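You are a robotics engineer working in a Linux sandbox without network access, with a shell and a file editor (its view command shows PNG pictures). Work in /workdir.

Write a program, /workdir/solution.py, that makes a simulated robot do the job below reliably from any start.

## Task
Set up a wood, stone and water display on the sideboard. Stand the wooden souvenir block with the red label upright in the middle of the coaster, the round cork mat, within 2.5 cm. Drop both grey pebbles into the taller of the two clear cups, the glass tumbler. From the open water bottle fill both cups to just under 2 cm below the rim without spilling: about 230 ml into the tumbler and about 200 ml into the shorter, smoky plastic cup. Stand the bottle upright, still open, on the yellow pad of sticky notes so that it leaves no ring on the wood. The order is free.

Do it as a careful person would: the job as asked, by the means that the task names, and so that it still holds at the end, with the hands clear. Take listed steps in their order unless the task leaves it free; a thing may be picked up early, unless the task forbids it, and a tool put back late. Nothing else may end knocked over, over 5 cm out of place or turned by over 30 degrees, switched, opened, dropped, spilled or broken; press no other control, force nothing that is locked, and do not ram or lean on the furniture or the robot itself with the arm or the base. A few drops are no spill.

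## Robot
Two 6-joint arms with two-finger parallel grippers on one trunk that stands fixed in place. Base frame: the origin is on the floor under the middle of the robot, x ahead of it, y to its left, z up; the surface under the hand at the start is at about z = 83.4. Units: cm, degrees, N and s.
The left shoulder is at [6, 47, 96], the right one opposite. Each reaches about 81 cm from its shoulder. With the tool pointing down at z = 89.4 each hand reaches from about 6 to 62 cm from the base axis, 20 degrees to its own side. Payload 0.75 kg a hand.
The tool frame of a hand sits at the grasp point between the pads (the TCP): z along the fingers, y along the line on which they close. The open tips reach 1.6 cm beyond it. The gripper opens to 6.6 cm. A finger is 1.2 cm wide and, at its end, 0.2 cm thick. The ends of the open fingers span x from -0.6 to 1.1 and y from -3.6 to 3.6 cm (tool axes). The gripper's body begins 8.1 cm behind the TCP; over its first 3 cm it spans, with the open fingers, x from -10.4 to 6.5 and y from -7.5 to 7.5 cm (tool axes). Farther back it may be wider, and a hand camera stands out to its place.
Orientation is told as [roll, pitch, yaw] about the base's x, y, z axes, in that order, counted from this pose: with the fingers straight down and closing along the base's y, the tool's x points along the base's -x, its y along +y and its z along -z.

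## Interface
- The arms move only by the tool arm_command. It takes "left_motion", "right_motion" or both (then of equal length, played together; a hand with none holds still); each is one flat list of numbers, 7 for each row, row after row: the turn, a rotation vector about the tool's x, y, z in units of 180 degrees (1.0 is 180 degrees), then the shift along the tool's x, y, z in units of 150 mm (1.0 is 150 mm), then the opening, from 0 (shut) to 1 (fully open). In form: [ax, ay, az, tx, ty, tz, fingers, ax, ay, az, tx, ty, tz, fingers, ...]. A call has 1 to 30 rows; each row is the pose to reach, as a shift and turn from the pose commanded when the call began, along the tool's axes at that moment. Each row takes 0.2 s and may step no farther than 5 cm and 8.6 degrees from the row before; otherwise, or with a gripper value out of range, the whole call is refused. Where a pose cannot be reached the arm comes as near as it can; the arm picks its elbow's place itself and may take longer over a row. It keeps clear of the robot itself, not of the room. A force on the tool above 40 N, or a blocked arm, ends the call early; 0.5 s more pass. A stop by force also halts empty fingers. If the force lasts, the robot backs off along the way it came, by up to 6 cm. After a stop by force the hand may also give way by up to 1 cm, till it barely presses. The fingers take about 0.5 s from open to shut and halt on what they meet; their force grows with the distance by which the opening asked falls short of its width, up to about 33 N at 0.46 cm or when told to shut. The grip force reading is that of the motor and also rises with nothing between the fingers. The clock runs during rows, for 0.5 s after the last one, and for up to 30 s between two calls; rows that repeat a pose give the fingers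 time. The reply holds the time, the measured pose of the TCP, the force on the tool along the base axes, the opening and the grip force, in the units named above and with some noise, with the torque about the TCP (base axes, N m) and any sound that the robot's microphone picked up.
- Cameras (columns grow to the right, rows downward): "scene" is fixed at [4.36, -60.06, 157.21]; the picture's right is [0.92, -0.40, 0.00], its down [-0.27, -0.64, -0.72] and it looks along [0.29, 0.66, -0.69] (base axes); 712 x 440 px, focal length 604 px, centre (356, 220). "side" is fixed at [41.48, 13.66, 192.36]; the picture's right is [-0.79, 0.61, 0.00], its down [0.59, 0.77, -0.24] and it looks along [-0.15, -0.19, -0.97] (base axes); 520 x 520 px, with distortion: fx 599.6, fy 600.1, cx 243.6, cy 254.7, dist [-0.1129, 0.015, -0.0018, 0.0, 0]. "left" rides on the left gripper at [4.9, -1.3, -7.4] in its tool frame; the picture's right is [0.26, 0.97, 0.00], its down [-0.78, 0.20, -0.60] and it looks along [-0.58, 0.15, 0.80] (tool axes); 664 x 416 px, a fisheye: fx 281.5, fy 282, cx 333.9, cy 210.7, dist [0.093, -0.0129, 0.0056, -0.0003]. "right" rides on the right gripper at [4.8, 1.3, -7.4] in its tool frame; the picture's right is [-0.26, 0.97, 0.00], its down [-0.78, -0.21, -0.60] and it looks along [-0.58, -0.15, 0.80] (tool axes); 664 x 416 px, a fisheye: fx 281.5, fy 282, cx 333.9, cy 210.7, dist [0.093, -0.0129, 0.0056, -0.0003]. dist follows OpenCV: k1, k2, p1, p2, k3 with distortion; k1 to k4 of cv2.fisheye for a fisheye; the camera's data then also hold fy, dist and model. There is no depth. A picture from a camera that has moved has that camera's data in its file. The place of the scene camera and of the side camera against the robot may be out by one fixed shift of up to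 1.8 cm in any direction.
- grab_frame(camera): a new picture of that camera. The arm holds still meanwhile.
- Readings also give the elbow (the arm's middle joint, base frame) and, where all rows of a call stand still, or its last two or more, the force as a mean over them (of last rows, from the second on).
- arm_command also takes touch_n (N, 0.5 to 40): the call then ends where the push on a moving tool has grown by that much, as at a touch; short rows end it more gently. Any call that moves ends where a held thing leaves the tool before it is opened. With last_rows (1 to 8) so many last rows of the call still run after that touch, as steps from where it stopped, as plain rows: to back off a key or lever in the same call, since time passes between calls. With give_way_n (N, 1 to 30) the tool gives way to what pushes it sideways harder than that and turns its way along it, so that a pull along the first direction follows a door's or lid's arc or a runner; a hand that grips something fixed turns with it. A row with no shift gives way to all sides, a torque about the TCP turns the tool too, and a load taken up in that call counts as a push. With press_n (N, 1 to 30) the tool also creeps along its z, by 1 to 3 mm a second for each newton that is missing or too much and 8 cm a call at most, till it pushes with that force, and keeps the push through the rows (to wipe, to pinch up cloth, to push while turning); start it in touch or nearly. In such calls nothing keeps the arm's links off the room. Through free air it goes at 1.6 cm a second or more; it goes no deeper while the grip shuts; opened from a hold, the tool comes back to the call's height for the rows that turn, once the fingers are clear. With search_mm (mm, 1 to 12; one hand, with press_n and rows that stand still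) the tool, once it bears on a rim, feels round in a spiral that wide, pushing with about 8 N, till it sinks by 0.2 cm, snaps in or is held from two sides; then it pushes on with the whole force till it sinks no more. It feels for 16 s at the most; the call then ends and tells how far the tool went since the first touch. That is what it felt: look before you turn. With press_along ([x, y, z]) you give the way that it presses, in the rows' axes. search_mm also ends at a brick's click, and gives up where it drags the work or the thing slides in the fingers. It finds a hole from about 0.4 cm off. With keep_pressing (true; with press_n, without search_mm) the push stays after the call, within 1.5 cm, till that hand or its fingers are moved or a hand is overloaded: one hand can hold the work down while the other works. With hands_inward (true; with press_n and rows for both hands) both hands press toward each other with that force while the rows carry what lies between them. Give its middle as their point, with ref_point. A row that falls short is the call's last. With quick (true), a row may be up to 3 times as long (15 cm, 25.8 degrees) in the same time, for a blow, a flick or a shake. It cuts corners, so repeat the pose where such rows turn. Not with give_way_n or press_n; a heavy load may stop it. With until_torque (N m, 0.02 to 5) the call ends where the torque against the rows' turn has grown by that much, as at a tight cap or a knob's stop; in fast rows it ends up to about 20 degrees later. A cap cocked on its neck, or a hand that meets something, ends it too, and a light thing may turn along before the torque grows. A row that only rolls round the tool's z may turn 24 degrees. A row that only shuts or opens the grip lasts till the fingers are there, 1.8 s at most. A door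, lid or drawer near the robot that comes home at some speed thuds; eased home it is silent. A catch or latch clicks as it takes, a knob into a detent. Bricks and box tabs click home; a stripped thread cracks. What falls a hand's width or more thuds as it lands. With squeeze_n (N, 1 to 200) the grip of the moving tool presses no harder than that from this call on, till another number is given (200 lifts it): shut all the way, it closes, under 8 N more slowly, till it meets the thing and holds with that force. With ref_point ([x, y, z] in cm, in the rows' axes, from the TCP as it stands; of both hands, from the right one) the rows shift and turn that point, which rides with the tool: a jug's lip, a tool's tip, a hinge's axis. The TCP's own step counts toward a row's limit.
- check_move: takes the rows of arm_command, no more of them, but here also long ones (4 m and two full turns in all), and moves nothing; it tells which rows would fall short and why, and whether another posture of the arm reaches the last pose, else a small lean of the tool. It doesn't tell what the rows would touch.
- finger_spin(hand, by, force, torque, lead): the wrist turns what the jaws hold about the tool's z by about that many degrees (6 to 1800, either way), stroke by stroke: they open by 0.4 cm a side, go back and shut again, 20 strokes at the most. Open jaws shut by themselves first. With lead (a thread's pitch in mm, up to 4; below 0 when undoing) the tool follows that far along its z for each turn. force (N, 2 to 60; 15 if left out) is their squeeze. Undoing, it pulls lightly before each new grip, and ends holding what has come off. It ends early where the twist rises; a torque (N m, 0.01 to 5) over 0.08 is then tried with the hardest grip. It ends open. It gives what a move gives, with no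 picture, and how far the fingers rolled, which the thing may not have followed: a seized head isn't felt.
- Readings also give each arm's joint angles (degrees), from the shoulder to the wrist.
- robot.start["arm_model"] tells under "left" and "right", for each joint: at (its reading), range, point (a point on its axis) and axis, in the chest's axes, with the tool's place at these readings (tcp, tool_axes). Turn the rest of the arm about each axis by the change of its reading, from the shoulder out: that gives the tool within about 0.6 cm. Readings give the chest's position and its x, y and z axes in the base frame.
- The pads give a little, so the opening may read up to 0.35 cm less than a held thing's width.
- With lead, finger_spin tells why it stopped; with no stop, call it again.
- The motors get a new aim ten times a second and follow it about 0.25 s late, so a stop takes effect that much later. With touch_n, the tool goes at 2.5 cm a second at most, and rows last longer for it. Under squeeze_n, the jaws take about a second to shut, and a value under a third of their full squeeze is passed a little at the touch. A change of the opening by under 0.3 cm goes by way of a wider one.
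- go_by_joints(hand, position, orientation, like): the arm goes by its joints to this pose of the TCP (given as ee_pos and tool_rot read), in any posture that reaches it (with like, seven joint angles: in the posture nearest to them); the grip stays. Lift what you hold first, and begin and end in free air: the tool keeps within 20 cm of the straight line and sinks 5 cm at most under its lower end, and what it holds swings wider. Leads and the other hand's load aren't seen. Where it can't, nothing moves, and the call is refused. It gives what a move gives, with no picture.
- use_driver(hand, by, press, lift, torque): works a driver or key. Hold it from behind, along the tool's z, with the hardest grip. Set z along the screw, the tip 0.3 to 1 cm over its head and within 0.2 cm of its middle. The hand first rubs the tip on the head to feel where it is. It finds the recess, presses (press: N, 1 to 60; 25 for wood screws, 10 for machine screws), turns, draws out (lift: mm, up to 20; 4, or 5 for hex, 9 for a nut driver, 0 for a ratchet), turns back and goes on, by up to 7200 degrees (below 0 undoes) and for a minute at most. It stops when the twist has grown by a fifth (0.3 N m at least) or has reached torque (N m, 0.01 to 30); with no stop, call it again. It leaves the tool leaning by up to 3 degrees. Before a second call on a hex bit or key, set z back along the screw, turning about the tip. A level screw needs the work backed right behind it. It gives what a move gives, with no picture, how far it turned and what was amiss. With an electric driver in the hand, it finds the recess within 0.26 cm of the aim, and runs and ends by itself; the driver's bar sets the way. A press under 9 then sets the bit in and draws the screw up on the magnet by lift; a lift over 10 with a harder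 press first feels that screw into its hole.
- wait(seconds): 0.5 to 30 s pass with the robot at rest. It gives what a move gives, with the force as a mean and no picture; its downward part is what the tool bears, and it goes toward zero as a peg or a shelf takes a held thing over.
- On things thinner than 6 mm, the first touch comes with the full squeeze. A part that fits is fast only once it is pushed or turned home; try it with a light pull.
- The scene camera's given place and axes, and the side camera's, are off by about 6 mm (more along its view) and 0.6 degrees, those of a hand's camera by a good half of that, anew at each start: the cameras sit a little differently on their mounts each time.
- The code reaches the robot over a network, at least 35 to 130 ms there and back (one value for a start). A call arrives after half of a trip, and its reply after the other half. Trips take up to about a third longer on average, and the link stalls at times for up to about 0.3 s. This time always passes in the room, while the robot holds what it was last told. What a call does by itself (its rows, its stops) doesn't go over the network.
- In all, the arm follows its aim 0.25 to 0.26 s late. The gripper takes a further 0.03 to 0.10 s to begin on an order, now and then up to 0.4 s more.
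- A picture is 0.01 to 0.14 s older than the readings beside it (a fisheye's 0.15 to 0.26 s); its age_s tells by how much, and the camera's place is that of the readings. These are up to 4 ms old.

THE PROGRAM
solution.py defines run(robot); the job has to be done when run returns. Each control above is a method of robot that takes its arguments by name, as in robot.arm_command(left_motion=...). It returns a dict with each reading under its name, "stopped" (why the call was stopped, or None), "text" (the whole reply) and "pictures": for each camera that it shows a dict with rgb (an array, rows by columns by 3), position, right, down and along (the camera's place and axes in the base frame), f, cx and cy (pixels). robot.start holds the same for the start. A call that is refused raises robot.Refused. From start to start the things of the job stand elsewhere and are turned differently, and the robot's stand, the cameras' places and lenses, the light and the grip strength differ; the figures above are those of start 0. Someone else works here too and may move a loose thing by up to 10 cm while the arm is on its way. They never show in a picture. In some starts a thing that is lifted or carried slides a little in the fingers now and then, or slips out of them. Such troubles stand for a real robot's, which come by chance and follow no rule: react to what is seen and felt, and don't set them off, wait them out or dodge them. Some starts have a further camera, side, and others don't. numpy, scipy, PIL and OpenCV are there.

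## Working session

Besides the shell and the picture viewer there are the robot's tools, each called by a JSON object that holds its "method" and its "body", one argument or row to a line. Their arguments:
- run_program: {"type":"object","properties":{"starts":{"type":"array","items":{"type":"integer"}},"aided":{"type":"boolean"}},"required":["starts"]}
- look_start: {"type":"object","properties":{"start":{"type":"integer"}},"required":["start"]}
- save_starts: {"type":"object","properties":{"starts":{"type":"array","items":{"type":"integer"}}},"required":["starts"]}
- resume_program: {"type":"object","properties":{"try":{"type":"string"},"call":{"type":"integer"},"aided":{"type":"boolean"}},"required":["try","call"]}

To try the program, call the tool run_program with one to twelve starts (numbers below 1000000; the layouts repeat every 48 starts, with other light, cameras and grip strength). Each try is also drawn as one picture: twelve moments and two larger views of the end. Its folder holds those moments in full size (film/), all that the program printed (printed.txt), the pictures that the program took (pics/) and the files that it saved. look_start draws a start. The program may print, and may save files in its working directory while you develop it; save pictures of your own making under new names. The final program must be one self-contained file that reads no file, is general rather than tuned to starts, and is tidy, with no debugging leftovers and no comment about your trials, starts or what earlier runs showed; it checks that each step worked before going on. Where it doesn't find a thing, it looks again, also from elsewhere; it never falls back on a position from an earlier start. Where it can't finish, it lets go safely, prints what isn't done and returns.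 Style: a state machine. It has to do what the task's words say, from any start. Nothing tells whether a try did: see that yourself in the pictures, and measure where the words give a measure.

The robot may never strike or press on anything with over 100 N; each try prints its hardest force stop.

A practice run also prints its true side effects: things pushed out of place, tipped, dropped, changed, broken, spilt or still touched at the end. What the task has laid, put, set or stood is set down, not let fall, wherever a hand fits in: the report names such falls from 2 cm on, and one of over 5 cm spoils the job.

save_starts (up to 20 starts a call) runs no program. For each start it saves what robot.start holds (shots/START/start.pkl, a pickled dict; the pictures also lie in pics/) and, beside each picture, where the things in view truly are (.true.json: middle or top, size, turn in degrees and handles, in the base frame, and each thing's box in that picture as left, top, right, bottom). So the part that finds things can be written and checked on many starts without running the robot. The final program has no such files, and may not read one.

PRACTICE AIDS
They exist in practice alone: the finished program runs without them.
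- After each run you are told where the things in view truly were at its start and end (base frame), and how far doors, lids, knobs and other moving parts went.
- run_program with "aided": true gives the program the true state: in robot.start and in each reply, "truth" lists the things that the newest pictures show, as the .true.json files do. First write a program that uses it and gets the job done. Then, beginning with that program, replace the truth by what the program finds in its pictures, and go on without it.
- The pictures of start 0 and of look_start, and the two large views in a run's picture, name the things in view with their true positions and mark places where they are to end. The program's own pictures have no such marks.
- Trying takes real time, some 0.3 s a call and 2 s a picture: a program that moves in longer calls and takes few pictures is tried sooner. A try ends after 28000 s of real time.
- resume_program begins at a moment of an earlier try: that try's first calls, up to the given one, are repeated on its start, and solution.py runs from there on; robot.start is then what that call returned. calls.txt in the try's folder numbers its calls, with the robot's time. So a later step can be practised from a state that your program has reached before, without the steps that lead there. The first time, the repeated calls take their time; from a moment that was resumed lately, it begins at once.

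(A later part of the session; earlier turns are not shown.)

{"method": "run_program", "body": {
  "starts": [108,109,110,111,112,113,114,115]
}}

```text
start 108: the program ran to its end; ended at 344 s after 283 calls; force stops 0; side effects: none; picture: runs/012_start108/film.png
truly, at the start (base frame, cm): wooden souvenir block middle [37.5, -8.9, 89.7], turned -90.0 degrees; coaster top [35.6, 20.2, 84.0], turned -80.0 degrees; pebble middle [30.9, -32.4, 84.1], turned 9.0 degrees; tumbler middle [39.9, -25.6, 88.0], turned -74.0 degrees; pebble middle [43.3, -17.1, 84.1], turned 23.0 degrees; water bottle middle [40.1, -37.7, 94.1], turned -153.0 degrees; clear pen cup middle [54.2, -15.9, 87.2], turned 80.0 degrees; sticky notes middle [52.8, -39.8, 83.9], turned 27.0 degrees; model ship middle [45.3, 63.0, 103.6], turned -90.0 degrees; forest picture block middle [39.5, 54.7, 87.4], turned -90.0 degrees; right light bar button middle [52.2, -54.3, 95.6], slid to -0.0 (shut 0.0, open 0.3); lid middle [47.0, -48.3, 84.1], turned -90.0 degrees; coaster middle [35.6, 20.2, 83.7], turned -80.0 degrees
truly, at the end (base frame, cm): wooden souvenir block middle [35.1, 19.4, 90.3], turned -104.0 degrees; coaster top [35.6, 20.2, 84.0], turned -81.0 degrees; pebble middle [40.8, -25.5, 85.3], turned 31.0 degrees; tumbler middle [39.9, -25.6, 88.0], turned -75.0 degrees; pebble middle [37.9, -26.3, 85.3], turned 100.0 degrees; water bottle middle [52.1, -39.9, 95.1], turned 157.0 degrees; clear pen cup middle [54.2, -15.9, 87.2], turned 80.0 degrees; sticky notes middle [52.8, -39.8, 83.9], turned 27.0 degrees; model ship middle [45.3, 63.0, 103.6], turned -90.0 degrees; right light bar button middle [52.2, -54.3, 95.6], slid to -0.0 (shut 0.0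, open 0.3); lid middle [47.0, -48.3, 84.1], turned -90.0 degrees; coaster middle [35.6, 20.2, 83.7], turned -81.0 degrees
truly, parts that move: right light bar button slides from 0 (shut) to 3 (open) mm: -0 at the start, -0 to -0 on the way, -0 at the end; keepsake chest lid turns from 0 (shut) to 92 (open) degrees: -0 at the start, -0 to -0 on the way, -0 at the end; keepsake chest drawer slides from 0 (shut) to 90 (open) mm: 0 at the start, 0 to 0 on the way, 0 at the end; sideboard drawer slides from 0 (shut) to 195 (open) mm: 0 at the start, 0 to 0 on the way, 0 at the end

start 109: the program ran to its end; ended at 417 s after 328 calls; force stops 0; side effects: none; picture: runs/012_start109/film.png
truly, at the start (base frame, cm): wooden souvenir block middle [39.8, -7.1, 89.7], turned -90.0 degrees; coaster top [33.3, 17.3, 84.0], turned 32.0 degrees; pebble middle [35.7, -34.4, 84.1], turned -117.0 degrees; tumbler middle [29.3, -15.9, 88.0], turned 165.0 degrees; pebble middle [31.7, -34.0, 84.1], turned -99.0 degrees; water bottle middle [39.1, -28.2, 94.1], turned -98.0 degrees; clear pen cup middle [52.0, -17.8, 87.2], turned 58.0 degrees; sticky notes middle [49.2, -29.7, 83.9], turned -96.0 degrees; model ship middle [45.3, 58.0, 103.6], turned -90.0 degrees; forest picture block middle [39.5, 49.7, 87.4], turned -90.0 degrees; right light bar button middle [52.2, -59.3, 95.6], slid to -0.0 (shut 0.0, open 0.3); lid middle [47.0, -50.1, 84.1], turned -90.0 degrees; brass trophy middle [50.0, -6.0, 93.1], turned -90.0 degrees; coaster middle [33.3, 17.3, 83.7], turned 32.0 degrees
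truly, at the end (base frame, cm): wooden souvenir block middle [40.1, -6.9, 89.7], turned -90.0 degrees; coaster top [33.3, 17.3, 84.0], turned 32.0 degrees; pebble middle [31.2, -15.8, 85.3], turned -55.0 degrees; tumbler middle [29.3, -15.9, 88.0], turned 165.0 degrees; pebble middle [29.0, -15.7, 85.3], turned -75.0 degrees; water bottle middle [49.3, -29.7, 95.1], turned -170.0 degrees; clear pen cup middle [52.0, -17.8, 87.2], turned 58.0 degrees; sticky notes middle [49.2, -29.7, 83.9], turned -96.0 degrees; model ship middle [45.3, 58.0, 103.6], turned -90.0 degrees; forest picture block middle [39.5, 49.7, 87.4], turned -90.0 degrees; right light bar button middle [52.2, -59.3, 95.6], slid to -0.0 (shut 0.0, open 0.3); lid middle [47.0, -50.1, 84.1], turned -90.0 degrees; coaster middle [33.3, 17.3, 83.7], turned 32.0 degrees
truly, parts that move: right light bar button slides from 0 (shut) to 3 (open) mm: -0 at the start, -0 to -0 on the way, -0 at the end; keepsake chest lid turns from 0 (shut) to 92 (open) degrees: -0 at the start, -0 to -0 on the way, -0 at the end; keepsake chest drawer slides from 0 (shut) to 90 (open) mm: 0 at the start, 0 to 0 on the way, 0 at the end; sideboard drawer slides from 0 (shut) to 195 (open) mm: 0 at the start, 0 to 0 on the way, 0 at the end
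Trouble: no clear way for the right arm.
Trouble: no clear way for the right arm.
Trouble: no clear way for the right arm.
Trouble: no clear way for the right arm.
Trouble: no clear way for the right arm.
Trouble: the pebble 2 is not where it was.
Trouble: the fingers found no hold on the pebble 2.
Trouble: the pebble 2 is not where it was.
Trouble: the pebble fell beside the tumbler.
Trouble: the pebble 2 is not where it was.
Not done: stand the block on the coaster.
Not done: drop the other pebble into the tumbler.

start 110: the program ran to its end; ended at 510 s after 377 calls; force stops 0; side effects: none; picture: runs/012_start110/film.png
truly, at the start (base frame, cm): wooden souvenir block middle [37.5, -12.7, 89.7], turned -90.0 degrees; coaster top [34.3, 11.7, 84.0], turned -127.0 degrees; pebble middle [32.2, -36.5, 84.1], turned -105.0 degrees; tumbler middle [30.8, -25.0, 88.0], turned 159.0 degrees; pebble middle [40.3, -47.8, 84.1], turned -1.0 degrees; water bottle middle [50.8, -44.5, 94.1], turned 90.0 degrees; clear pen cup middle [47.0, -17.6, 87.2], turned 135.0 degrees; sticky notes middle [42.6, -31.3, 83.9], turned 74.0 degrees; model ship middle [45.3, 58.0, 103.6], turned -90.0 degrees; forest picture block middle [39.5, 49.7, 87.4], turned -90.0 degrees
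truly, at the end (base frame, cm): wooden souvenir block middle [33.6, 11.9, 90.3], turned -106.0 degrees; coaster top [34.3, 11.7, 84.0], turned -127.0 degrees; pebble middle [32.1, -25.8, 85.5], turned -96.0 degrees; tumbler middle [30.8, -25.0, 88.0], turned 159.0 degrees; pebble middle [30.5, -24.9, 85.3], turned 34.0 degrees; water bottle middle [42.0, -31.3, 95.1], turned -146.0 degrees; clear pen cup middle [47.0, -17.6, 87.2], turned 135.0 degrees; sticky notes middle [42.6, -31.3, 83.9], turned 74.0 degrees; model ship middle [45.3, 58.0, 103.6], turned -90.0 degrees; forest picture block middle [39.5, 49.7, 87.4], turned -90.0 degrees; right light bar button middle [52.2, -59.3, 95.6], slid to -0.0 (shut 0.0, open 0.3); lid middle [47.0, -52.0, 84.1], turned -90.0 degrees
truly, parts that move: right light bar button slides from 0 (shut) to 3 (open) mm: -0 at the start, -0 to -0 on the way, -0 at the end; keepsake chest lid turns from 0 (shut) to 92 (open) degrees: -0 at the start, -0 to -0 on the way, -0 at the end; keepsake chest drawer slides from 0 (shut) to 90 (open) mm: 0 at the start, 0 to 0 on the way, 0 at the end; sideboard drawer slides from 0 (shut) to 195 (open) mm: 0 at the start, 0 to 0 on the way, 0 at the end
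Trouble: the pebble fell beside the tumbler.
Trouble: the pebble 2 is not where it was.
Trouble: the pebble 2 is not where it was.
Trouble: the pebble 2 is not where it was.
Trouble: the pebble 2 is not where it was.
Trouble: the bottle is not in the middle of the pad.
Not done: drop the other pebble into the tumbler.

start 111: the program ran to its end; ended at 328 s after 272 calls; force stops 0; side effects: none; picture: runs/012_start111/film.png
truly, at the start (base frame, cm): wooden souvenir block middle [36.1, 1.4, 89.7], turned -90.0 degrees; coaster top [35.6, 22.5, 84.0], turned 71.0 degrees; pebble middle [29.5, -25.1, 84.1], turned 36.0 degrees; tumbler middle [37.2, -10.8, 88.0], turned 1.0 degrees; pebble middle [51.1, -31.5, 84.1], turned -97.0 degrees; water bottle middle [37.5, -34.2, 94.1], turned -76.0 degrees; clear pen cup middle [49.9, -10.0, 87.2], turned 157.0 degrees; sticky notes middle [49.3, -22.2, 83.9], turned 58.0 degrees; model ship middle [45.3, 58.0, 103.6], turned -90.0 degrees; forest picture block middle [39.5, 49.7, 87.4], turned -90.0 degrees; lid middle [47.0, -41.2, 84.1], turned -90.0 degrees; brass trophy middle [50.0, 2.9, 93.1], turned -90.0 degrees; keepsake chest lid middle [50.4, 18.6, 95.4], turned to -0.0 degrees (shut 0.0, open 92.0); coaster middle [35.6, 22.5, 83.7], turned 71.0 degrees; camera middle [48.5, 14.2, 101.1], turned -90.0 degrees
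truly, at the end (base frame, cm): wooden souvenir block middle [35.4, 21.5, 90.3], turned -94.0 degrees; coaster top [35.6, 22.5, 84.0], turned 71.0 degrees; pebble middle [36.9, -10.6, 85.3], turned 54.0 degrees; tumbler middle [37.2, -10.8, 88.0], turned 1.0 degrees; pebble middle [38.1, -12.6, 85.3], turned -146.0 degrees; water bottle middle [48.7, -21.5, 95.1], turned -34.0 degrees; clear pen cup middle [49.9, -10.0, 87.2], turned 157.0 degrees; sticky notes middle [49.3, -22.2, 83.9], turned 58.0 degrees; model ship middle [45.3, 58.0, 103.6], turned -90.0 degrees; forest picture block middle [39.5, 49.7, 87.4], turned -90.0 degrees; right light bar button middle [52.2, -59.3, 95.6], slid to -0.0 (shut 0.0, open 0.3); lid middle [47.0, -41.2, 84.1], turned -90.0 degrees; coaster middle [35.6, 22.5, 83.7], turned 71.0 degrees; keepsake chest lid middle [50.4, 18.6, 95.4], turned to -0.0 degrees (shut 0.0, open 92.0); camera middle [48.5, 14.2, 101.1], turned -90.0 degrees
truly, parts that move: keepsake chest lid turns from 0 (shut) to 92 (open) degrees: -0 at the start, -0 to -0 on the way, -0 at the end; right light bar button slides from 0 (shut) to 3 (open) mm: -0 at the start, -0 to -0 on the way, -0 at the end; keepsake chest drawer slides from 0 (shut) to 90 (open) mm: 0 at the start, 0 to 0 on the way, 0 at the end; sideboard drawer slides from 0 (shut) to 195 (open) mm: 0 at the start, 0 to 0 on the way, 0 at the end; left light bar button slides from 0 (shut) to 3 (open) mm: -0 at the start, -0 to -0 on the way, -0 at the end
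Trouble: no clear way for the right arm.
Trouble: no clear way for the right arm.
Trouble: no clear way for the right arm.
Trouble: no clear way for the right arm.
Trouble: no clear way for the right arm.
Not done: fill the plastic cup.

start 112: the program ran to its end; ended at 421 s after 333 calls; force stops 0; side effects: none; picture: runs/012_start112/film.png
truly, at the start (base frame, cm): wooden souvenir block middle [32.3, 15.0, 89.7], turned -90.0 degrees; coaster top [32.8, 29.5, 84.0], turned 46.0 degrees; pebble middle [33.5, -28.0, 84.1], turned 15.0 degrees; tumbler middle [35.3, -6.2, 88.0], turned 94.0 degrees; pebble middle [40.8, -17.1, 84.1], turned -162.0 degrees; water bottle middle [33.0, -20.0, 94.1], turned 52.0 degrees; clear pen cup middle [46.2, -8.1, 87.2], turned -178.0 degrees; sticky notes middle [54.6, -24.6, 83.9], turned 109.0 degrees; model ship middle [45.2, 63.0, 103.6], turned -90.0 degrees; forest picture block middle [39.5, 54.7, 87.4], turned -90.0 degrees; camera middle [48.5, 22.3, 101.1], turned -90.0 degrees; keepsake chest lid middle [50.4, 26.7, 95.4], turned to -0.0 degrees (shut 0.0, open 92.0); lid middle [47.0, -33.1, 84.1], turned -90.0 degrees; coaster middle [32.8, 29.5, 83.7], turned 46.0 degrees; keepsake chest middle [50.7, 26.7, 89.0], turned -90.0 degrees; keepsake chest drawer middle [48.6, 26.7, 85.7], slid to 0.0 (shut 0.0, open 9.0)
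truly, at the end (base frame, cm): wooden souvenir block middle [32.5, 28.3, 90.3], turned -89.0 degrees; coaster top [32.9, 29.4, 84.0], turned 46.0 degrees; pebble middle [34.8, -6.0, 85.3], turned -30.0 degrees; tumbler middle [35.3, -6.2, 88.0], turned 95.0 degrees; pebble middle [34.3, -3.9, 85.6], turned -69.0 degrees; water bottle middle [54.5, -24.9, 95.1], turned 54.0 degrees; clear pen cup middle [46.2, -8.1, 87.2], turned -178.0 degrees; sticky notes middle [54.6, -24.6, 83.9], turned 109.0 degrees; model ship middle [45.2, 63.0, 103.6], turned -90.0 degrees; right light bar button middle [52.2, -54.3, 95.6], slid to -0.0 (shut 0.0, open 0.3); forest picture block middle [39.5, 54.7, 87.4], turned -90.0 degrees; coaster middle [32.9, 29.4, 83.7], turned 46.0 degrees; camera middle [48.5, 22.3, 101.1], turned -90.0 degrees; keepsake chest lid middle [50.4, 26.7, 95.4], turned to -0.0 degrees (shut 0.0, open 92.0); lid middle [47.0, -33.1, 84.1], turned -90.0 degrees; keepsake chest middle [50.7, 26.7, 89.0], turned -90.0 degrees
truly, parts that move: keepsake chest lid turns from 0 (shut) to 92 (open) degrees: -0 at the start, -0 to -0 on the way, -0 at the end; keepsake chest drawer slides from 0 (shut) to 90 (open) mm: 0 at the start, 0 to 0 on the way, 0 at the end; right light bar button slides from 0 (shut) to 3 (open) mm: -0 at the start, -0 to -0 on the way, -0 at the end; sideboard drawer slides from 0 (shut) to 195 (open) mm: 0 at the start, 0 to 0 on the way, 0 at the end
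Trouble: the right arm stopped: stopped in row 2 (right hand): the held thing left the tool; the commanded pose is now the measured one.

start 113: the program ran to its end; ended at 336 s after 285 calls; force stops 0; side effects: none; picture: runs/012_start113/film.png
truly, at the start (base frame, cm): wooden souvenir block middle [37.5, -3.3, 89.7], turned -90.0 degrees; coaster top [35.7, 21.5, 84.0], turned 118.0 degrees; pebble middle [29.6, -12.7, 84.1], turned 85.0 degrees; tumbler middle [37.6, -15.8, 88.0], turned 173.0 degrees; pebble middle [34.6, -25.1, 84.1], turned -15.0 degrees; water bottle middle [40.5, -32.5, 94.1], turned 102.0 degrees; clear pen cup middle [51.3, -8.7, 87.2], turned 31.0 degrees; sticky notes middle [55.0, -34.2, 83.9], turned -59.0 degrees; model ship middle [45.3, 68.0, 103.6], turned -90.0 degrees; forest picture block middle [39.5, 59.7, 87.4], turned -90.0 degrees; brass trophy middle [50.0, 1.4, 93.1], turned -90.0 degrees; lid middle [47.0, -42.7, 84.1], turned -90.0 degrees; coaster middle [35.7, 21.5, 83.7], turned 118.0 degrees; keepsake chest lid middle [50.4, 17.1, 95.4], turned to -0.0 degrees (shut 0.0, open 92.0); camera middle [48.5, 12.7, 101.1], turned -90.0 degrees
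truly, at the end (base frame, cm): wooden souvenir block middle [34.8, 20.1, 90.3], turned -94.0 degrees; coaster top [35.7, 21.5, 84.0], turned 118.0 degrees; pebble middle [39.7, -16.4, 85.2], turned 51.0 degrees; tumbler middle [37.6, -15.8, 88.0], turned 174.0 degrees; pebble middle [37.5, -15.4, 85.3], turned -44.0 degrees; water bottle middle [54.2, -33.9, 95.1], turned 114.0 degrees; clear pen cup middle [51.3, -8.7, 87.2], turned 31.0 degrees; sticky notes middle [55.0, -34.2, 83.9], turned -59.0 degrees; right light bar button middle [52.2, -49.3, 95.6], slid to -0.0 (shut 0.0, open 0.3); model ship middle [45.3, 68.0, 103.6], turned -90.0 degrees; lid middle [47.0, -42.7, 84.1], turned -90.0 degrees; coaster middle [35.7, 21.5, 83.7], turned 118.0 degrees; keepsake chest lid middle [50.4, 17.1, 95.4], turned to -0.0 degrees (shut 0.0, open 92.0); camera middle [48.5, 12.7, 101.1], turned -90.0 degrees
truly, parts that move: keepsake chest lid turns from 0 (shut) to 92 (open) degrees: -0 at the start, -0 to -0 on the way, -0 at the end; right light bar button slides from 0 (shut) to 3 (open) mm: -0 at the start, -0 to -0 on the way, -0 at the end; keepsake chest drawer slides from 0 (shut) to 90 (open) mm: 0 at the start, 0 to 0 on the way, 0 at the end; sideboard drawer slides from 0 (shut) to 195 (open) mm: 0 at the start, 0 to 0 on the way, 0 at the end

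start 114: the program ran to its end; ended at 346 s after 277 calls; force stops 0; side effects: none; picture: runs/012_start114/film.png
truly, at the start (base frame, cm): wooden souvenir block middle [34.2, -0.1, 89.7], turned -90.0 degrees; coaster top [30.8, 19.9, 84.0], turned -120.0 degrees; pebble middle [29.0, -9.4, 84.1], turned -52.0 degrees; tumbler middle [40.1, -16.0, 88.0], turned 164.0 degrees; pebble middle [33.7, -30.9, 84.1], turned 99.0 degrees; water bottle middle [40.0, -26.4, 94.1], turned 0.0 degrees; clear pen cup middle [53.1, -7.1, 87.2], turned 156.0 degrees; sticky notes middle [53.7, -21.7, 83.9], turned -28.0 degrees; model ship middle [45.3, 58.0, 103.6], turned -90.0 degrees; forest picture block middle [39.5, 49.7, 87.4], turned -90.0 degrees; lid middle [47.0, -39.3, 84.1], turned -90.0 degrees; keepsake chest lid middle [50.4, 20.5, 95.4], turned to -0.0 degrees (shut 0.0, open 92.0); camera middle [48.5, 16.1, 101.1], turned -90.0 degrees; right light bar button middle [52.2, -59.3, 95.6], slid to -0.0 (shut 0.0, open 0.3); coaster middle [30.8, 19.9, 83.7], turned -120.0 degrees; brass trophy middle [50.0, 4.8, 93.1], turned -90.0 degrees
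truly, at the end (base frame, cm): wooden souvenir block middle [30.2, 20.0, 90.3], turned -92.0 degrees; coaster top [30.8, 19.9, 84.0], turned -120.0 degrees; pebble middle [41.6, -14.9, 85.2], turned -53.0 degrees; tumbler middle [40.1, -16.0, 88.0], turned 163.0 degrees; pebble middle [40.1, -17.9, 85.3], turned -99.0 degrees; water bottle middle [53.9, -21.1, 95.1], turned -14.0 degrees; clear pen cup middle [53.1, -7.1, 87.2], turned 156.0 degrees; sticky notes middle [53.7, -21.7, 83.9], turned -28.0 degrees; model ship middle [45.3, 58.0, 103.6], turned -90.0 degrees; forest picture block middle [39.5, 49.7, 87.4], turned -90.0 degrees; right light bar button middle [52.2, -59.3, 95.6], slid to -0.0 (shut 0.0, open 0.3); lid middle [47.0, -39.3, 84.1], turned -90.0 degrees; camera middle [48.5, 16.1, 101.1], turned -90.0 degrees; keepsake chest lid middle [50.4, 20.5, 95.4], turned to -0.0 degrees (shut 0.0, open 92.0); coaster middle [30.8, 19.9, 83.7], turned -120.0 degrees
truly, parts that move: keepsake chest lid turns from 0 (shut) to 92 (open) degrees: -0 at the start, -0 to -0 on the way, -0 at the end; right light bar button slides from 0 (shut) to 3 (open) mm: -0 at the start, -0 to -0 on the way, -0 at the end; keepsake chest drawer slides from 0 (shut) to 90 (open) mm: 0 at the start, 0 to 0 on the way, 0 at the end; sideboard drawer slides from 0 (shut) to 195 (open) mm: 0 at the start, 0 to 0 on the way, 0 at the end

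start 115: the program ran to its end; ended at 435 s after 326 calls; force stops 0; side effects: pebble on the floor; picture: runs/012_start115/film.png
truly, at the start (base frame, cm): wooden souvenir block middle [37.5, -5.3, 89.7], turned -90.0 degrees; coaster top [30.4, 10.6, 84.0], turned 12.0 degrees; pebble middle [28.1, -27.1, 84.1], turned 79.0 degrees; tumbler middle [34.1, -17.9, 88.0], turned 90.0 degrees; pebble middle [49.7, -20.9, 84.1], turned -18.0 degrees; water bottle middle [38.7, -35.7, 94.1], turned 144.0 degrees; clear pen cup middle [50.0, -13.0, 87.2], turned -18.0 degrees; sticky notes middle [52.1, -30.6, 83.9], turned -6.0 degrees; model ship middle [45.3, 63.0, 103.6], turned -90.0 degrees; forest picture block middle [39.5, 54.7, 87.4], turned -90.0 degrees; right light bar button middle [52.2, -54.3, 95.6], slid to -0.0 (shut 0.0, open 0.3); lid middle [47.0, -44.7, 84.1], turned -90.0 degrees; keepsake chest lid middle [50.4, 15.2, 95.4], turned to -0.0 degrees (shut 0.0, open 92.0); camera middle [48.5, 10.8, 101.1], turned -90.0 degrees
truly, at the end (base frame, cm): wooden souvenir block middle [30.3, 10.4, 90.3], turned -90.0 degrees; coaster top [30.4, 10.5, 84.0], turned 13.0 degrees; pebble middle [25.2, -34.3, 0.6], turned 25.0 degrees; tumbler middle [34.1, -17.9, 88.0], turned 90.0 degrees; pebble middle [32.8, -17.0, 85.3], turned 100.0 degrees; water bottle middle [52.0, -30.4, 95.1], turned 134.0 degrees; clear pen cup middle [50.0, -13.0, 87.2], turned -18.0 degrees; sticky notes middle [52.1, -30.6, 83.9], turned -5.0 degrees; model ship middle [45.3, 63.0, 103.6], turned -90.0 degrees; right light bar button middle [52.2, -54.3, 95.6], slid to -0.0 (shut 0.0, open 0.3); forest picture block middle [39.5, 54.7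, 87.4], turned -90.0 degrees; lid middle [47.0, -44.7, 84.1], turned -90.0 degrees; keepsake chest lid middle [50.4, 15.2, 95.4], turned to -0.0 degrees (shut 0.0, open 92.0); camera middle [48.5, 10.8, 101.1], turned -90.0 degrees
truly, parts that move: right light bar button slides from 0 (shut) to 3 (open) mm: -0 at the start, -0 to -0 on the way, -0 at the end; keepsake chest lid turns from 0 (shut) to 92 (open) degrees: -0 at the start, -0 to -0 on the way, -0 at the end; keepsake chest drawer slides from 0 (shut) to 90 (open) mm: 0 at the start, 0 to 0 on the way, 0 at the end; sideboard drawer slides from 0 (shut) to 195 (open) mm: 0 at the start, 0 to 0 on the way, 0 at the end
Trouble: the pebble 2 is not where it was.
Trouble: the right arm stopped: stopped in row 9 (right hand): the held thing left the tool; the commanded pose is now the measured one.
Trouble: the right hand found nothing to bear on.
Trouble: the right hand found nothing to bear on.
Trouble: the pebble 2 is not where it was.
Trouble: no clear way for the right arm.
Trouble: no clear way for the right arm.
Trouble: no clear way for the right arm.
Trouble: no clear way for the right arm.
Trouble: no clear way for the right arm.
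Not done: drop the other pebble into the tumbler.
Not done: fill the plastic cup.
```

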